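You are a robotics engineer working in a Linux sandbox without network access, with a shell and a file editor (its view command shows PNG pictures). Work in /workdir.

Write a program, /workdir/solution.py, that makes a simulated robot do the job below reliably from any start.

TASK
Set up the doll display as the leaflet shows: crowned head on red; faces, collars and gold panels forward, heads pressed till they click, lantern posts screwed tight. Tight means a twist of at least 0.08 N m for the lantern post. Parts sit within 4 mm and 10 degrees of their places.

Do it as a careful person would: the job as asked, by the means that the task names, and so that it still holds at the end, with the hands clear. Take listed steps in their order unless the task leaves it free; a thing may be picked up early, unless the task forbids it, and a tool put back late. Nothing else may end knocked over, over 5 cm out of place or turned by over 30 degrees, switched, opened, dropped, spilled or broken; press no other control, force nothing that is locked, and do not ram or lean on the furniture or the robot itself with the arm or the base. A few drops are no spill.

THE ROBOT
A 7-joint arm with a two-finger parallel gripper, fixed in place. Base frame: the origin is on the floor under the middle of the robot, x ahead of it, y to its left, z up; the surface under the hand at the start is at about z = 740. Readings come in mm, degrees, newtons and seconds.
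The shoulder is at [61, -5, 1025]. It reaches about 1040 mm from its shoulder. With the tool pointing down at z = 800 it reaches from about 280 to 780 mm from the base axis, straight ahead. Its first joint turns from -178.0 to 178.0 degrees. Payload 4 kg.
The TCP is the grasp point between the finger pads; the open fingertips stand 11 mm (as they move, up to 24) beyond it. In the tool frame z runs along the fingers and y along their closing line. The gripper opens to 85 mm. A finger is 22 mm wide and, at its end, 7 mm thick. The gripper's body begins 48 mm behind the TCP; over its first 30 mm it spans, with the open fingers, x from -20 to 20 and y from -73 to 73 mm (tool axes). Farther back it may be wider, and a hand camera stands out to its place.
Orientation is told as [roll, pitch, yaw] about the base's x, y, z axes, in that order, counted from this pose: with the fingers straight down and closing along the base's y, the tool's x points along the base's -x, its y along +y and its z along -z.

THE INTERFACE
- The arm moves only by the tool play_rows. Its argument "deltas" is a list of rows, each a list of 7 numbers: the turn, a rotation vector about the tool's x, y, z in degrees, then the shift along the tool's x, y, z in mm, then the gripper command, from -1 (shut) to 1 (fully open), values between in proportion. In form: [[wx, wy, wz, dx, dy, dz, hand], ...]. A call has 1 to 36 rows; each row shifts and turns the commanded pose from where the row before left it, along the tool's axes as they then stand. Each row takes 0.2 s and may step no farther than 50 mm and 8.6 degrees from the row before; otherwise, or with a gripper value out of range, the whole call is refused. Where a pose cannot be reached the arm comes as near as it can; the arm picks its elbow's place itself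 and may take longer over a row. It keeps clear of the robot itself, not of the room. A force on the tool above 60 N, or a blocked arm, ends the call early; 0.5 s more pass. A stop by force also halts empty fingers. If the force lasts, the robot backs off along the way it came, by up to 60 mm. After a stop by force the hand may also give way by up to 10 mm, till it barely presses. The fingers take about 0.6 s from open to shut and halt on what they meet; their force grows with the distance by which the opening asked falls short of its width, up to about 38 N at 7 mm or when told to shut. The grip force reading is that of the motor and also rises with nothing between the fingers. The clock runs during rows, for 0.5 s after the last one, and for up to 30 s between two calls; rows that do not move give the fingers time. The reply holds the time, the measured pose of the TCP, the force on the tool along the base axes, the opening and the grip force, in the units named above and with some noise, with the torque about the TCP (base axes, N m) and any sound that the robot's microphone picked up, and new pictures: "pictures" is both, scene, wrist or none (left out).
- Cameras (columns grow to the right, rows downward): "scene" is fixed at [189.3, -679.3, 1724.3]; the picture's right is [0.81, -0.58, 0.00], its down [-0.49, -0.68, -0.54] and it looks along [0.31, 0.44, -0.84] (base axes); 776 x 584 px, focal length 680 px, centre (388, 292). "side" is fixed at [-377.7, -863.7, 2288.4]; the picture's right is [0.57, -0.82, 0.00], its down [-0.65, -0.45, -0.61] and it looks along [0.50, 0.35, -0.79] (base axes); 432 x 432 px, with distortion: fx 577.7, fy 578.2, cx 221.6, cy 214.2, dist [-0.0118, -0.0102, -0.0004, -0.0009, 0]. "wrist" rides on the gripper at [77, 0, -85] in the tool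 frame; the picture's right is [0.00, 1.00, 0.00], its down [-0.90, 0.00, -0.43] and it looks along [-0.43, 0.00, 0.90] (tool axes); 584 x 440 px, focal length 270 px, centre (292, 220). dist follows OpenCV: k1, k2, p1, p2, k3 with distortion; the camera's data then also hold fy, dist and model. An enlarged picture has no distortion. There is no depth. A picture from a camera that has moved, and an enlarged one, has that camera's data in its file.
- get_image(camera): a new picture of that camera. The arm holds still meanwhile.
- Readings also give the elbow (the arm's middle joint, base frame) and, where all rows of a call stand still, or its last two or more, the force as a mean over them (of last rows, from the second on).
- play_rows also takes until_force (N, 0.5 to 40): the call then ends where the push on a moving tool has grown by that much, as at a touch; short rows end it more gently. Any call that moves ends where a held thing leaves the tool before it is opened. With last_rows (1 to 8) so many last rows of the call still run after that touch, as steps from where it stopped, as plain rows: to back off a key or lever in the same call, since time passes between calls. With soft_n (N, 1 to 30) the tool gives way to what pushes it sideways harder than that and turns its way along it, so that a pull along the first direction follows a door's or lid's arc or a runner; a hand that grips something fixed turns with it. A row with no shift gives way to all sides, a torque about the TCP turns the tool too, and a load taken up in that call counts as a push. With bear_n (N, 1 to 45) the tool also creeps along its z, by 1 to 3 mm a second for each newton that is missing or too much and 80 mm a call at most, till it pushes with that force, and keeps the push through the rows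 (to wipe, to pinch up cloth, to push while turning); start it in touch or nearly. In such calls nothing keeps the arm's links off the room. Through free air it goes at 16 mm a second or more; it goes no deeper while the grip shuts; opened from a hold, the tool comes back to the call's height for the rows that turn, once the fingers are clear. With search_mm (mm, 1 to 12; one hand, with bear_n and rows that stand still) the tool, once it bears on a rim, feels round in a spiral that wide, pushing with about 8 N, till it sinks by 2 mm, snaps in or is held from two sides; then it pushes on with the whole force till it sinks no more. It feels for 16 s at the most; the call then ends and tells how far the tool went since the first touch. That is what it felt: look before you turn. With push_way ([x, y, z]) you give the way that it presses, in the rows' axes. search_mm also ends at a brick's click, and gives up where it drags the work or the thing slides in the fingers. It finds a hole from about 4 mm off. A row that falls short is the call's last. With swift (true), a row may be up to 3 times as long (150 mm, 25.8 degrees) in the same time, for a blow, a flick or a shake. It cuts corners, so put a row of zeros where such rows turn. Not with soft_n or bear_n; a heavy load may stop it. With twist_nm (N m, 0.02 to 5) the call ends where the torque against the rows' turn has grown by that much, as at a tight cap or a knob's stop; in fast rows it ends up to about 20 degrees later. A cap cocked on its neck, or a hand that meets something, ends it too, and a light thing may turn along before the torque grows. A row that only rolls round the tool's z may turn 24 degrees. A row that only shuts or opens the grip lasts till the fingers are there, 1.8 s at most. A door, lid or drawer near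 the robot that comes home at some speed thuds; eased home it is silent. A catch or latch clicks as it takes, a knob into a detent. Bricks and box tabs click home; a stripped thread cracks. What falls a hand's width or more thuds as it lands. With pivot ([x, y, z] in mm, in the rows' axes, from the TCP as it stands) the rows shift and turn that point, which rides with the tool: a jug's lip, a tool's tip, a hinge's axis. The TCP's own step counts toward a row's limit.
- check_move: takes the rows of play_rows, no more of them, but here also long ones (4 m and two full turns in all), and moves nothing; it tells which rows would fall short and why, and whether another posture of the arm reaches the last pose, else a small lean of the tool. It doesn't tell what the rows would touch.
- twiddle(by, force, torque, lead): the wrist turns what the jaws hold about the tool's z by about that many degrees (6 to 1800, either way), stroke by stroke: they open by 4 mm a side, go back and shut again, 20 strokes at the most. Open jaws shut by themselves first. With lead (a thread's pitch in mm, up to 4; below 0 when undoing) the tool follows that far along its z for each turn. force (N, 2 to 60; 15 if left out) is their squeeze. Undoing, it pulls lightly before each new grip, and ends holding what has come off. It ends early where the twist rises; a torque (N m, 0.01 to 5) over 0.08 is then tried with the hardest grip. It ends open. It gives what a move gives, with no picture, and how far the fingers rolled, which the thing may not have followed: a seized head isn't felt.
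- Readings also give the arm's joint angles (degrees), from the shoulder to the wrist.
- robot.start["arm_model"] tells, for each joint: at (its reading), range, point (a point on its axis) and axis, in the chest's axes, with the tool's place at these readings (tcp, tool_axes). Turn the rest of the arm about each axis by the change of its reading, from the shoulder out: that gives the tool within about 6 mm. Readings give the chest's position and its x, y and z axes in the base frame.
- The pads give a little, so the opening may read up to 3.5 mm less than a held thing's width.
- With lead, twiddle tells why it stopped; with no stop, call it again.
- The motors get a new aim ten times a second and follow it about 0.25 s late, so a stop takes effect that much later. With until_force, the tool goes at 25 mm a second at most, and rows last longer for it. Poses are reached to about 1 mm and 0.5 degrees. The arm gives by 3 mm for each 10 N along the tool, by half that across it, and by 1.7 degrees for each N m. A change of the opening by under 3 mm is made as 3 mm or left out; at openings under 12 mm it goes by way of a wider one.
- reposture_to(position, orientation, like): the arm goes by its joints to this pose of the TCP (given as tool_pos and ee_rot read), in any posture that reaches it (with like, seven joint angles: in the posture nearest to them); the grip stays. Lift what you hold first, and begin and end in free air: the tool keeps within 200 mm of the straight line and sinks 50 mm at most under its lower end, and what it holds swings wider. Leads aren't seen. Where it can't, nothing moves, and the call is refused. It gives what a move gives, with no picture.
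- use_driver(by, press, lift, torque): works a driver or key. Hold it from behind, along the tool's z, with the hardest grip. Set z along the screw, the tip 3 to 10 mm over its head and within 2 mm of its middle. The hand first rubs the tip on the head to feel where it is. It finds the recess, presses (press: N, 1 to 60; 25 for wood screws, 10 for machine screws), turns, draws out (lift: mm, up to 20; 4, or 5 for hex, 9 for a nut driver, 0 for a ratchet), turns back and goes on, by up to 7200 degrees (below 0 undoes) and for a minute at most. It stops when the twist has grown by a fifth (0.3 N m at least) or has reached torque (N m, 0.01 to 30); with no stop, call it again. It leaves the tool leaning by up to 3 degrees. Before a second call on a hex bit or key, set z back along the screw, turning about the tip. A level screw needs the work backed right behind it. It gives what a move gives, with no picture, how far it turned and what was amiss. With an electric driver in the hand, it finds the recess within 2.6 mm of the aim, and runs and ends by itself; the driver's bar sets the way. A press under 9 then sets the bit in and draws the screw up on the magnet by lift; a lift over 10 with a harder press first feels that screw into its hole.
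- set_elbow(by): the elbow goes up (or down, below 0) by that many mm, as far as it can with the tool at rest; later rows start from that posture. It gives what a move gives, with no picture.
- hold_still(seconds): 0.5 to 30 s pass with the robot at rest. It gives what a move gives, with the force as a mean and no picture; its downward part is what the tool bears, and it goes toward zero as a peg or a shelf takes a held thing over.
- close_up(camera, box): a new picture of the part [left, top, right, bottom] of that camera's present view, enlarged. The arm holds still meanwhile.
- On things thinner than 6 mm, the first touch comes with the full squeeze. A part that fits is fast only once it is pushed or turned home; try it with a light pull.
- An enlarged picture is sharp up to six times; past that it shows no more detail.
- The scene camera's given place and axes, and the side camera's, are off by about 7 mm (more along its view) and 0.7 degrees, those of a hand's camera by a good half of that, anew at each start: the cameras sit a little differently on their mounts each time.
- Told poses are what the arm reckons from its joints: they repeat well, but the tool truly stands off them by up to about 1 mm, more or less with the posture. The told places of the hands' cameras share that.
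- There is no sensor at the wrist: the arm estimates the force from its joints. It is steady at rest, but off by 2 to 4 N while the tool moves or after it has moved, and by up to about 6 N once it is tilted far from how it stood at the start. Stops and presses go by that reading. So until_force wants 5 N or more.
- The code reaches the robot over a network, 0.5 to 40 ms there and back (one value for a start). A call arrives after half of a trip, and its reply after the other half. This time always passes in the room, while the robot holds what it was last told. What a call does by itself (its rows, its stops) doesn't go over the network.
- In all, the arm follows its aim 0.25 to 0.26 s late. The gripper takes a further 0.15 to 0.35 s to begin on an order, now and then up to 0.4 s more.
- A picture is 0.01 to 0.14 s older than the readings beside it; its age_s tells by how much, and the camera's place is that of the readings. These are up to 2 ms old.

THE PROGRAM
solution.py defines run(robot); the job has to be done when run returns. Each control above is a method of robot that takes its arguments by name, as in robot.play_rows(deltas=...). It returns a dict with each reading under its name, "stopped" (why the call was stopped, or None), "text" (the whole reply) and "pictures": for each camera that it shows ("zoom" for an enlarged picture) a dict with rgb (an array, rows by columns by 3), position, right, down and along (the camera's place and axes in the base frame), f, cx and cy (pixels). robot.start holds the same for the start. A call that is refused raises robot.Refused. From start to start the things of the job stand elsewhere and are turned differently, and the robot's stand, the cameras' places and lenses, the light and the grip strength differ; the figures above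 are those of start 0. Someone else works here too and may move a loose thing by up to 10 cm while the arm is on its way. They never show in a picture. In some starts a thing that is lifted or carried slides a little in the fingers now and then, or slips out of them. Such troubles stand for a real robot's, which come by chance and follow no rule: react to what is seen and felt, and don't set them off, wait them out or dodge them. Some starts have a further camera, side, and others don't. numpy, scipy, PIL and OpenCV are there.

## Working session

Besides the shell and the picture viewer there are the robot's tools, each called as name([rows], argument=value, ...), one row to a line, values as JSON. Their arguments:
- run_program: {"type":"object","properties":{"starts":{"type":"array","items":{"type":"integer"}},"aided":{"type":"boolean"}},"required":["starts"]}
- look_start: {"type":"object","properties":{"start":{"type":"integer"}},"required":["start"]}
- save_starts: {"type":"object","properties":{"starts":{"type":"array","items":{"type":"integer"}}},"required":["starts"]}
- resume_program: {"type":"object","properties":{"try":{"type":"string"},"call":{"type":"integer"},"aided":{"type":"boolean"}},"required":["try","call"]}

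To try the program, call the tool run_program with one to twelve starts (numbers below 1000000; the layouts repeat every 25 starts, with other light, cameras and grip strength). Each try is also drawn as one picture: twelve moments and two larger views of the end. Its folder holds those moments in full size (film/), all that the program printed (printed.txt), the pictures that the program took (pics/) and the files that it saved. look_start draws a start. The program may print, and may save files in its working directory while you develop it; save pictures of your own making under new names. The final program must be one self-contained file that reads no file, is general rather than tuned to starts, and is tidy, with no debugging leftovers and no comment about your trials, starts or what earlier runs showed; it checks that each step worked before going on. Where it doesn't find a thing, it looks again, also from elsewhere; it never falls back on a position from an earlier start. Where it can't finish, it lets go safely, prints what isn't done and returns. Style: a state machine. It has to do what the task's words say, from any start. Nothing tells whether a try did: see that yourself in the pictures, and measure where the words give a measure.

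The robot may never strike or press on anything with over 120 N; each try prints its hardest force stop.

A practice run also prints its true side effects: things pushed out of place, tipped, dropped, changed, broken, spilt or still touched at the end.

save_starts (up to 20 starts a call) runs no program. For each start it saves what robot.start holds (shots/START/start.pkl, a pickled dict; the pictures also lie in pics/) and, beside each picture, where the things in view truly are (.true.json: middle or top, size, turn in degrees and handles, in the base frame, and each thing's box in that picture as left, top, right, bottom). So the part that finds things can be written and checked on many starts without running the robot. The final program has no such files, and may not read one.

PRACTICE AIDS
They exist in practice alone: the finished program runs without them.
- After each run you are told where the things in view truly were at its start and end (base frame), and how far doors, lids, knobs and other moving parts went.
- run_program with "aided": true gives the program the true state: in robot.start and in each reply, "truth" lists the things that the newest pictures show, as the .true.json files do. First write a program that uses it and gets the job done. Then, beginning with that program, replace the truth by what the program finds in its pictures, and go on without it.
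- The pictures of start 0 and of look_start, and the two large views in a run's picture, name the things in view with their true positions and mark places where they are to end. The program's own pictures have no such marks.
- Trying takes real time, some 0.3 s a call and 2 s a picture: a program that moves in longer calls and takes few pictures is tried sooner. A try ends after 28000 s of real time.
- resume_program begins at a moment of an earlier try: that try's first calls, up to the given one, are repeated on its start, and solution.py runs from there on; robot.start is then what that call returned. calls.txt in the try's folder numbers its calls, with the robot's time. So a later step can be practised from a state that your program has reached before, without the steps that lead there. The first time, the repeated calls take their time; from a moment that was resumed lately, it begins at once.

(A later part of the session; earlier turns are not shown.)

```bash
cd /workdir; wc -l src/*.py; cat src/f_task.py
```

```text
   271 src/a_geometry.py
   309 src/b_parts.py
   152 src/c_arm.py
   621 src/d_vision.py
   334 src/e_plan.py
   675 src/f_task.py
  2362 total


# ---------------------------------------------------------------------------- the job

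TOUCH = 7.0             # the force, in N, that counts as a touch
TIGHT = 0.08            # the twist, in N m, at which a post counts as tight
THREAD = 1700.0         # the turn in which a post goes down its stud
MOST_TROUBLES = 9       # with one part, before the job is given up
MOST_STATES = 90        # likewise
MOST_FUMBLES = 3        # troubles in one grasp, before the part is set down and taken anew
# Where a part that has missed its holder is tried next: along the camera's view, and across it.
POKES = ((0, 0), (1.8, 0), (-1.8, 0), (0, 1.6), (0, -1.6), (3.6, 0), (-3.6, 0), (1.8, 1.8), (-1.8, -1.8), (1.8, -1.8), (-1.8, 1.8))
SLOT_POKES = (0, 0.9, -0.9, 1.8, -1.8, 2.7, -2.7)


@dataclass(eq=False)
class Job:
    kind: Kind
    seat: np.ndarray
    part: Thing = None
    placed: bool = False
    done: bool = False
    clicked: bool = False
    turned: float = 0
    troubles: int = 0
    fumbles: int = 0
    states: int = 0

    @property
    def proud(self):
        """How far the part still stands above its seat."""
        return self.kind.proud * (max(0.0, 1 - self.turned / THREAD) if self.kind is POST else not self.clicked)


class Builder:
    """The state machine. Each state is a method that returns the next one."""

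    def __init__(self, robot):
        self.arm = Arm(robot)
        self.camera = Camera(self.arm)
        self.plinth, self.rack, self.block = Thing(PLINTH), Thing(RACK), Thing(BLOCK)
        self.fixtures = [self.plinth, self.rack, self.block, Thing(LEAFLET)]
        self.jobs = [Job(kind, seat) for kind, seat in LEAFLET_ORDER]
        self.parts = [Thing(job.kind) for job in self.jobs if job.kind is not PANEL]
        self.parts += [Thing(PANEL, slot, self.rack) for slot in RACK_SLOTS]
        self.job = self.jobs[0]
        self.table = self.transfer = self.goal = None
        self.last_seen, self.doubted, self.inspected = {}, set(), set()
        self.set_up = False

    def run(self):
        state = self.survey
        while state and self.job.troubles <= MOST_TROUBLES and self.job.states <= MOST_STATES:
            self.job.states += 1
            try:
                state = state()
            except Exception as trouble:
                print(f"{self.job.kind.name}: {trouble}")
                self.job.troubles += 1
                self.job.fumbles += 1
                state = self.recover
        if state:
            self.give_up()
        self.report()

    # ------------------------------------------------------------------------ what is known

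    @property
    def things(self):
        return present(self.fixtures + self.parts)

    @property
    def others(self):
        return [thing for thing in self.things if thing is not self.job.part]

    @property
    def lost(self):
        return [thing for thing in self.fixtures + self.parts if thing.place is None]

    @property
    def holding(self):
        return self.job.part is not None and self.job.part.holder is self.arm

    @property
    def grasp_spent(self):
        return self.holding and self.job.fumbles >= MOST_FUMBLES

    def lose(self, thing):
        self.last_seen[thing] = Thing(thing.kind, thing.pose)
        thing.place = thing.holder = None

    def check_hold(self):
        if self.holding and self.arm.gap < max(self.transfer.grip.width - 6, 3):
            self.lose(self.job.part)
            raise Trouble("it slipped out of the fingers")

    def roadmap(self):
        if self.holding:
            return Roadmap(Obstacles(self.others), self.arm.gap, Thing(self.job.kind, self.job.part.place))
        return Roadmap(Obstacles(self.things), self.arm.opening)

    def travel(self, pose, opening=None):
        """Goes through free air to a pose; the fingers narrow as it sets out, or widen once it is there."""
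        arm = self.arm
        if arm.wound > 110:
            self.unwind()
        arm.opening = min(arm.opening, opening or FULL_GAP)
        arrived = arm.follow(self.roadmap().route(arm.aim, pose), rest=1)
        self.check_hold()
        if not arrived:
            raise Trouble("the arm was stopped on its way")
        if opening and opening > arm.opening:
            arm.set_fingers(opening)
        arm.straighten()

    def unwind(self):
        """Takes the hand high, and the arm by its joints into its plain posture; the wrist is nearly straight there."""
        arm = self.arm
        home = tool_pose([np.clip(heading(arm.pose[:3, 3] - SHOULDER), -45, 75), 8, 92, 0, 25, 0])
        high = shift(*apply(home, (0, 0, -WRIST)) - apply(arm.aim, (0, 0, -WRIST))) @ arm.aim
        for pose in (raised(arm.aim, 80), high, home):
            with contextlib.suppress(Trouble):
                arm.go(pose)
        if arm.pose[2, 3] < 1050:
            raise Trouble("the hand could not be raised")
        arm.reposture(posture(home))

    def view_from(self, poses):
        """A picture from the first of these poses that the arm can get to."""
        for pose in poses:
            if Obstacles(self.others).arm_room(pose, FULL_GAP) >= FREE:
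                self.travel(pose, None if self.holding else FULL_GAP)
                return [self.camera.wide(self.things)]
        return []

    def look_round(self):
        """A picture from where the arm stands; the loose things that it shows to be gone count as lost."""
        view = self.camera.wide(self.things)
        for thing in self.things:
            if thing.holder is None and thing not in self.doubted and is_gone(thing, view, self.things):
                print(f"the {thing.kind.name} has been moved")
                self.doubted.add(thing)
                self.lose(thing)
        return view

    def refresh(self, stand, view):
        """Brings the pose of the plinth, the rack or the block up to date, if the view shows it."""
        if stand and stand.known and sights(stand, [view], self.things, 1):
            if best_fit(stand, [view], self.things, [leeway(stand, 2, 1), leeway(stand, 30, 10)]) < FAIR:
                self.lose(stand)

    def find(self, views, usual, least=GOOD):
        """Looks in the views for what is lost: first for the large things, last for the dark ones.
        least is the quality that a part's fit must have."""
        def rank(thing):
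            return 0 if thing is self.plinth else 1 if thing in self.fixtures else 2 + (thing.kind.colour == "black")

        rack_lost = not self.rack.known
        for order, group in itertools.groupby(sorted(self.lost, key=rank), key=rank):
            discover(list(group), views, self.fixtures + self.parts, self.table, usual, least if order > 1 else GOOD)
        if rack_lost and self.rack.known:
            spin(self.rack, views, self.things, 180)

    # ------------------------------------------------------------------------ finding things

    def survey(self):
        """Looks over the whole table, and calibrates the camera on the plinth."""
        self.unwind()
        views = [view for pose in survey_poses(-5.0 * self.job.troubles) for view in self.view_from([pose])]
        self.table, self.plinth.place = table_outline(views), None
        discover([self.plinth], views, self.fixtures, self.table)
        if not self.plinth.known:
            raise Trouble("the plinth was not found")
        self.adjust_camera(views, 0)
        self.find(views, usual=True)
        for turn_by, tilts in ((-85, (10, 20, 30, 40)), (85, (10, 20, 30, 40)), (0, (35, 20))):
            views += self.view_from(viewpoints(self.plinth.pose[:3, 3], 290, turn_by, tilts))
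        self.adjust_camera(views, 3)
        self.find(views, usual=True)
        self.set_up = True
        self.jobs[-3:] = sorted(self.jobs[-3:], key=lambda job: job.seat[0, 3] * apply(inverse(self.plinth.pose), SHOULDER)[0])
        return self.search if self.lost else self.choose

    def adjust_camera(self, views, least):
        self.camera.mount, self.plinth.pose = calibrate(self.plinth, views, least)
        for view in views:
            view.set_mount(self.camera.mount)

    def search(self):
        """Looks for lost things where they were last, then all over the table."""
        places = [seen.centre * [1, 1, 0] + TABLE_Z * UP for seen in self.last_seen.values()]
        nearby = [poses for place in places for poses in three_sides(place, 360)]
        views = []
        for stations in (nearby, [[pose] for pose in survey_poses(12 - 3 * self.job.troubles)]):
            if self.lost and stations:
                views += [view for poses in stations for view in self.view_from(poses)]
                missing = [part for part in self.parts if part.place is None]
                self.find(views, usual=False, least=SURE)
                for part in missing:
                    self.look_closer(part, views)
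        self.last_seen.clear()
        return self.choose

    def look_closer(self, part, views):
        """Finds how a part lies in enlarged pictures: of the spot where the views show it, or else of the likeliest ones.
        A panel that hides its blossoms is taken to have fallen over the shortest way."""
        shown, part.place = copy.copy(part), None
        odd_views = [against_known(view, self.things, self.table) for view in views]
        for spot in [shown.centre] if shown.known else odd_spots(part.kind, odd_views, self.table)[:3]:
            guess = Thing(part.kind, shift(*spot - part.kind.shape.centre))
            closes = [self.camera.zoom(view, guess, (1 if shown.known else 1.5) * part.kind.shape.radius)
                      for poses in three_sides(spot, 270) for view in self.view_from(poses)]
            if len(closes) > 1:
                discover([part], closes, self.fixtures + self.parts, self.table, usual=False)
            if part.known:
                if part.kind is PANEL and part in self.last_seen:
                    part.pose = min(part.pose, upended(part), key=lambda pose: mismatch(PANEL, pose, self.last_seen[part].pose)[1])
                pinpoint(part, closes, self.things)
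                return
        part.place, part.askew = shown.place, shown.askew

    # ------------------------------------------------------------------------ taking a part

    def choose(self):
        """Takes up the leaflet's next part; of several like ones, the farthest."""
        job = next((job for job in self.jobs if not job.done), None)
        if job is None:
            return self.inspect
        self.job = job
        if job.part is None:
            taken = [other.part for other in self.jobs]
            job.part = max((part for part in self.parts if part.kind is job.kind and part not in taken),
                           key=lambda part: np.linalg.norm(part.centre - SHOULDER) if part.known else 0)
        if not (job.part.known and self.plinth.known):
            raise Trouble("it or the plinth was not found")
        return self.verify if job.placed else self.plan

    def stopovers(self):
        """Holders with poses where the part can be set down, to be taken anew."""
        part, kind = self.job.part, self.job.kind
        stand, seats = (self.rack, RACK_SLOTS) if kind is PANEL else (self.block, BLOCK_HOLES)
        if stand.known and kind in (*HEADS, *TREES, PANEL) and not self.grasp_spent:
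            filled = [rider.place[:2, 3] for rider in riders_of(stand, self.things)]
            seats = [seat for seat in seats if all(np.linalg.norm(seat[:2, 3] - place) > 20 for place in filled)]
            yield stand, [stand.pose @ seat @ turn("z", yaw) for seat in seats for yaw in range(0, 360, 180 if kind is PANEL else 30)]
        places = free_spots(part, self.others, self.table)
        for rest in sorted(kind.rests[:4], key=lean):
            if lean(rest) < 135:
                yield None, [shift(*place) @ turn("z", yaw) @ rest for place in places for yaw in range(0, 360, 30)]

    def plan(self):
        """Plans the part's way to its seat; failing that, to a stopover that leads there; failing that, just to a free spot."""
        job, part, kind, others = self.job, self.job.part, self.job.kind, self.others
        seats, held = alike(kind, self.plinth.pose @ job.seat), self.transfer.grip if self.holding else None

        def best(goals, least):
            return next(transfers(part, goals, others, held, least, job.troubles - 1), None)

        def options(least):
            if not self.grasp_spent:
                yield self.plinth, best(seats, least)
            onward = list(seats)
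            for holder, poses in self.stopovers():
                untried = poses
                for _ in range(6):
                    if not untried or not (transfer := best(untried, least)):
                        break
                    if next(transfers(Thing(kind, transfer.goal), onward, others, least=least if kind is PANEL else NEAR), None):
                        yield holder, transfer
                    untried = [pose for pose in untried if max(mismatch(kind, pose, transfer.goal)) > 40]
                onward += [pose for pose in poses if kind is PANEL and lean(pose) < 5]

        for least in (0.1,) if held else (NEAR, 0.1):
            for holder, transfer in options(least):
                if transfer:
                    self.transfer, self.goal = transfer, Thing(kind, transfer.goal)
                    self.goal.hand_over(holder)
                    return self.carry if held else self.approach
        if held:
            return self.put_down
        self.transfer, self.goal = plucking(part, others), None
        if self.transfer is None:
            if part.holder is None:
                self.lose(part)
            raise Trouble("there is no room to grasp it")
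        return self.approach

    def approach(self):
        """Goes above the part and looks at it closely."""
        part, expected = self.job.part, self.job.part.pose
        self.travel(raised(expected @ self.transfer.grasp, APPROACH), self.transfer.gaps[0])
        view = self.look_round()
        self.refresh(part.holder, view)
        if not self.last_seen:
            self.identify(part, view)
        if self.last_seen:
            return self.search
        part.pose = matched(part.kind.period, part.pose, expected)
        distance, angle = mismatch(part.kind, part.pose, expected)
        return self.plan if distance > 2.5 or angle > 4 else self.grip

    def identify(self, part, view):
        """Finds a part's exact pose and which way its front is turned; of a head, also whether it is the right one."""
        others = self.others
        if part.holder is None and not part.askew:
            best_fit(part, [view], others, [leeway(part, 2, 4), leeway(part, 8, 15)])
        close = self.camera.zoom(view, part)
        quality = fit(part, [close], others, leeway(part, 0.7, 1)) if part.askew else pinpoint(part, [close], others)
< truncated lines 317-391 >
...r.grasp))
        if change[:3].max() > 6 or change[3:].max() > 7:
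            return self.plan
        return self.slot_in if part.kind is PANEL and holder else self.insert

    def lower(self, home):
        """Lowers the part by touch. True if it comes within this height of its goal."""
        for force in (TOUCH, TOUCH, TOUCH + 5):
            self.arm.go(raised(self.arm.aim, -self.height() - 3), stride=2.5, until_force=force)
            self.check_hold()
            if self.height() < home or abs(self.height() - self.lead) < 1.2:
                break
        return self.height() < home

    def meets_nothing(self):
        """Whether a part that has been lowered goes on past its seat; if so, it is raised again."""
        if self.height() < -2.5 and self.goal.holder and self.arm.go(raised(self.arm.aim, -5), stride=2.5, until_force=TOUCH):
            print(f"{self.job.kind.name}: it met nothing where its seat is")
            self.arm.go(raised(self.arm.aim, APPROACH), stride=20)
            return True
        return False

    def wiggle(self):
        """Works a part that sticks half-way round and to and fro, as it pushes it on."""
        start, angles = self.job.part.pose, np.arange(60, 721, 60)
        helix = [start @ shift(*apply(turn("z", angle), (1.4, 0, -angle / 160))) @ turn("z", 3 * np.sin(np.radians(angle / 2)))
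                 for angle in angles]
        self.arm.follow([self.tool_for(pose) for pose in helix], until_force=2 * TOUCH)
        self.arm.go(self.tool_for(raised(start, self.job.part.pose[2, 3] - start[2, 3] + 1)))

    def insert(self):
        """Sets the part in, and tries nearby where it lands on the rim. One that has gone in part of the way is left to sink."""
        arm, kind, final = self.arm, self.job.kind, self.goal.holder is self.plinth
        along, home = self.goal.pose[:3, 3] - (arm.pose @ self.camera.mount)[:3, 3], kind.proud * final + 2.5
        arm.clicked = False
        for poke in POKES:
            goal = shift(*apply(turn("z", heading(along)), (*poke, 0))) @ self.goal.pose
            arm.settle(raised(self.tool_for(goal), self.lead + 3), stride=10, until_force=2 * TOUCH)
            if not self.lower(home) and self.height() < self.lead - 1.2:
                self.wiggle()
                self.lower(home)
            if self.meets_nothing():
                return self.put_down
            if self.height() < max(home, self.lead - 4.5) or self.goal.holder is None:
                return self.press if kind in HEADS and final else self.release
            arm.go(raised(arm.aim, max(self.lead + 3 - self.height(), 3)), stride=10)
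        raise Trouble("it did not go into its place")

    def slot_in(self):
        """Dips a corner of the leaning panel into its slot, slides it to the slot's end and rights it there.
        Held by its faces, the panel is slid on till it swivels in the fingers, and farther after each failure;
        that takes up any error in its swing."""
        arm, part, grip = self.arm, self.job.part, self.transfer.grip
        early, late = (min(5 * self.job.fumbles, 10), 3) if grip is BY_FACES else (0, 0)
        inward = 6 + 1.9 * early

        def swivelled(angle):
            return part.place @ shift(0, 0, grip.height) @ turn("y", angle) @ shift(0, 0, -grip.height)

        def tool(angle, inward, depth, across=0.0, swivel=0.0):
            side = np.sign(angle)
            edge = side * PANEL.shape.bounds[1, 0]
            rim = self.goal.pose @ shift(edge - side * inward, across, self.lead)
            return rim @ turn("y", angle) @ shift(-edge, 0, -depth) @ inverse(swivelled(side * swivel))

        def righting(angle, across=0.0):
            depth, steepest = min(5, 0.7 * abs(angle)), angle + np.sign(angle) * early
            return [tool(angle, inward, depth, across)] + [
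                tool(share * steepest, -1.3, depth, across, early + late * (1 - share)) for share in (1, 0.7, 0.4, 0.01)]

        def has_room(angle):
            obstacles = Obstacles(self.others)
            return self.is_free(tool(angle, inward, -9)) and self.is_free(tool(angle, -6, -7)) and all(
                np.isfinite(strain(pose)) and obstacles.arm_room(pose, arm.gap) > NEAR for pose in righting(angle))

        leans = (side * size for size in (15, 11, 8, 5) for side in sorted((1, -1), key=lambda side: awkwardness(tool(side * size, 6, 0))))
        angle = next(filter(has_room, leans), None)
        if angle is None:
            raise Trouble("there is no room to lean it")
        for across in SLOT_POKES:
            path = righting(angle, across)
            arm.settle(tool(angle, inward, -9, across), stride=10, until_force=2 * TOUCH)
            arm.go(path[0], stride=2.5, until_force=TOUCH)
            self.check_hold()
            if arm.pose[2, 3] > tool(angle, inward, -4)[2, 3]:
                self.job.fumbles += MOST_FUMBLES * (grip is BY_FACES)
                break
            if arm.pose[2, 3] < path[0][2, 3] + 2:
                arm.follow(path[1:], stride=3, sweep=2)
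                part.place = swivelled(np.sign(angle) * (early + late))
                if self.lower(2.5) or self.height() < self.lead - 6:
                    return self.put_down if self.meets_nothing() else self.release
                break
        arm.go(raised(arm.aim, HOVER + 5), stride=10)
        raise Trouble("it did not go into its place")

    def bear_down(self, forces):
        """Presses the head that the fingers hold till it clicks, with these forces in turn."""
        for force in forces:
            if not self.arm.clicked:
                self.arm.go(raised(self.arm.aim, -12), stride=1.5, until_force=force)
                self.arm.go(raised(self.arm.aim, 1.5))
        self.job.clicked = self.arm.clicked

    def press(self):
        self.bear_down((18, 24))
        return self.release

    def release(self):
        job, goal = self.job, self.goal
        job.placed, job.turned = goal.holder is self.plinth, 0
        job.part.holder, job.part.place = goal.holder, raised(goal.place, job.proud * job.placed)
        self.arm.set_fingers(self.transfer.gaps[1])
        self.arm.go(raised(self.arm.aim, APPROACH), stride=20)
        return self.verify if job.placed else self.plan

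    def put_down(self):
        """Lays the part on a free spot of the table, to look for it there."""
        arm, part = self.arm, self.job.part
        self.travel(raised(laying(part, arm.gap, free_spots(part, self.others, self.table)[0], self.others), 25))
        arm.go(raised(arm.aim, TABLE_Z + 1 - extent(arm.aim, hand_boxes(arm.gap))[0, 2]), stride=2.5, until_force=TOUCH)
        self.lose(part)
        arm.set_fingers(arm.gap + SLACK)
        arm.go(raised(arm.aim, APPROACH), stride=20)
        return self.search

    def is_seated(self, job, close):
        """Whether a job's part shows in its place, where a head may face any way; None if it does not show.
        If it is off its place, that is noted."""
        part, kind, period = job.part, job.kind, job.kind.period * (job.kind not in HEADS)
        if lean(part.pose) > 90:
            return False
        seat = self.plinth.pose @ raised(job.seat, job.proud)
        part.pose = matched(period * (kind not in BODIES), seat, part.pose)
        if kind is PANEL:
            quality = best_fit(part, [close], self.things, [(1, 1.5, 1, 2, 1, 1), (8, 1.5, 5, 2, 7, 1)], raised(seat, 60))
            read_blossoms(part, [close], self.things)
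        else:
            quality = fit(part, [close], self.things, (1.5, 1.5, 2, 2, 2, 4 * (kind.period > 0)))
        if kind in HEADS:
            read_face(part, close, self.things)
        seat = matched(period, seat, part.pose)
        distance, angle = mismatch(kind, part.pose, seat)
        if quality >= FAIR and (distance > (5.5 if kind is PANEL else 3.5) or angle > 8):
            return False
        part.pose = seat
        return True if quality >= FAIR else None

    def verify(self):
        """Looks whether the part sits in its place: from where the hand is, and from the front if that leaves a doubt."""
        job, part, seated = self.job, self.job.part, None

        def judge(view):
            close = self.camera.zoom(view, part)
            if job.kind in BODIES + HEADS:
                spin(part, [close], self.things)
            return self.is_seated(job, close)

        if job.kind not in (*HEADS, PANEL) and not job.troubles:
            view = self.camera.wide(self.things)
            fit(self.plinth, [view], self.things, leeway(self.plinth, 2, 1))
            seated = judge(view)
        for distance, spins in ((250, (0, 60, -60, 120, -120)), (300, (30, -30, 90, -90))):
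            for view in () if seated else self.view_from(front_views(Thing(job.kind, job.seat, self.plinth), distance, spins)):
                self.refresh(self.plinth, view)
                if self.last_seen:
                    return self.search
                seated = judge(view)
        job.placed = bool(seated)
        if seated is None or not seated and job.troubles and job.kind is not PANEL:
            self.lose(part)
        if not seated:
            raise Trouble("it does not sit in its place")
        self.doubted.clear()
        if job.kind is POST:
            return self.screw
        if job.kind in HEADS and (not job.clicked or abs(twist_between(part.place, job.seat)) > 5.5):
            return self.adjust_head
        job.done = True
        return self.choose

    def adjust_head(self):
        """Takes a fresh grasp of a head in its body, turns it toward the front by as much as that allows, and presses it."""
        arm, job, head = self.arm, self.job, self.job.part
        amiss = twist_between(head.place, job.seat)
        goals = ([head.pose @ turn("z", np.clip(amiss, -most, most))] for most in (60, 30, 15))
        transfer = next((transfer for goal in goals for transfer in transfers(head, goal, self.others, variant=job.troubles)), None)
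        if transfer is None:
            raise Trouble("there is no room to grasp it in its place")
        self.travel(raised(head.pose @ transfer.grasp, APPROACH), transfer.gaps[0])
        self.refresh(self.plinth, self.look_round())
        if self.last_seen:
            return self.search
        self.reach_down(head.pose @ transfer.grasp)
        self.pinch(transfer.grip.width)
        head.pose = matched(0, head.pose, transfer.goal)
        arm.go(head.pose @ transfer.grasp, sweep=4)
        arm.clicked = job.clicked
        self.bear_down((18, 24, 30))
        arm.set_fingers(transfer.gaps[1])
        arm.go(raised(arm.aim, APPROACH), stride=20)
        if not job.clicked:
            raise Trouble("it did not click")
        return self.verify

    def screw(self):
        """Turns a post down by its cup, stroke by stroke, till it holds against the fingers."""
        arm, job, post, grip = self.arm, self.job, self.job.part, POST.grips[0]
        pitch, yaws = plan_strokes(post, self.others)
        grasp = grip.tool(yaws[0], pitch)
        self.travel(raised(post.pose @ grasp, APPROACH), grip.width + SLACK)
        self.refresh(self.plinth, self.look_round())
        if self.last_seen:
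            return self.search
        start = raised(post.pose @ grasp, POST.proud / 2 - job.proud)
        angles, sweep = (yaws[0] - yaws[1:], 8.4) if pitch else (yaws[0] - yaws[:0:-3][::-1], 23.0)

        def roll(angles, rest=0):
            """Turns the hand about the post, and tells the twist that it then feels."""
            if not arm.follow([arm.aim @ inverse(grasp) @ turn("z", angle) @ grasp for angle in angles], sweep=sweep, rest=rest):
                raise Trouble("the hand was stopped as it turned")
            return arm.twist(post.centre)

        def holds():
            """Compares the twist in a short stroke with that on the way back. Single readings scatter too much to tell."""
            held = np.mean([roll([-4], rest=2) for _ in range(7)])
            arm.set_fingers(grip.width + SLACK)
            return held - np.mean([roll([4], rest=2) for _ in range(7)]) > TIGHT

        self.reach_down(start)
        for _ in range(int(THREAD / angles[-1]) + 6):
            self.pinch(grip.width)
            if job.turned > THREAD:
                if holds():
                    post.place, job.done = job.seat, True
                    arm.go(raised(start, APPROACH), stride=20)
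                    return self.choose
                self.pinch(grip.width)
            roll(-angles)
            arm.set_fingers(grip.width + SLACK)
            roll(angles)
            arm.settle(start)
            job.turned += angles[-1]
        raise Trouble("it did not get tight")

    # ------------------------------------------------------------------------ troubles, and the end

    def recover(self):
        """Rises clear, and takes the job up again from what is known."""
        if not self.set_up:
            return self.survey
        self.check_hold()
        if not self.holding and self.arm.opening == 0:
            self.arm.set_fingers(self.arm.gap + SLACK)
        self.arm.straighten()
        if self.roadmap().room(self.arm.aim) < FREE and np.isfinite(strain(raised(self.arm.aim, 30))):
            self.arm.go(raised(self.arm.aim, 30), stride=15)
        if self.arm.wound > 45:
            self.unwind()
        needed = self.plinth.known and (self.job.part is None or self.job.part.known)
        return self.choose if needed and not self.last_seen else self.search

    def inspect(self):
        """Looks at the topmost parts of the finished display once more; one that is in doubt is verified anew."""
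        for view in self.view_from(front_views(self.plinth, 400, (0, 60, -60))):
            self.refresh(self.plinth, view)
            for job in self.jobs:
                if job.kind in (*HEADS, GLOBE, *TREES, PANEL) and job not in self.inspected and self.plinth.known:
                    self.inspected.add(job)
                    if not self.is_seated(job, self.camera.zoom(view, job.part)):
                        self.job, job.done = job, False
                        return self.verify
        return None

    def give_up(self):
        """Sets down what the hand holds, if need be right where it is, and withdraws."""
        arm = self.arm
        with contextlib.suppress(Trouble, arm.robot.Refused):
            if self.holding:
                self.put_down()
        with contextlib.suppress(Trouble, arm.robot.Refused):
            if self.holding:
                arm.go(raised(arm.aim, TABLE_Z - self.job.part.centre[2]), stride=4, until_force=TOUCH)
                arm.set_fingers(arm.gap + SLACK)
            arm.go(raised(arm.aim, 60), stride=20)

    def report(self):
        undone = [job.kind.name for job in self.jobs if not job.done]
        print("Not done: " + ", ".join(undone) if undone else "The display is set up.")


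def run(robot):
    Builder(robot).run()
```

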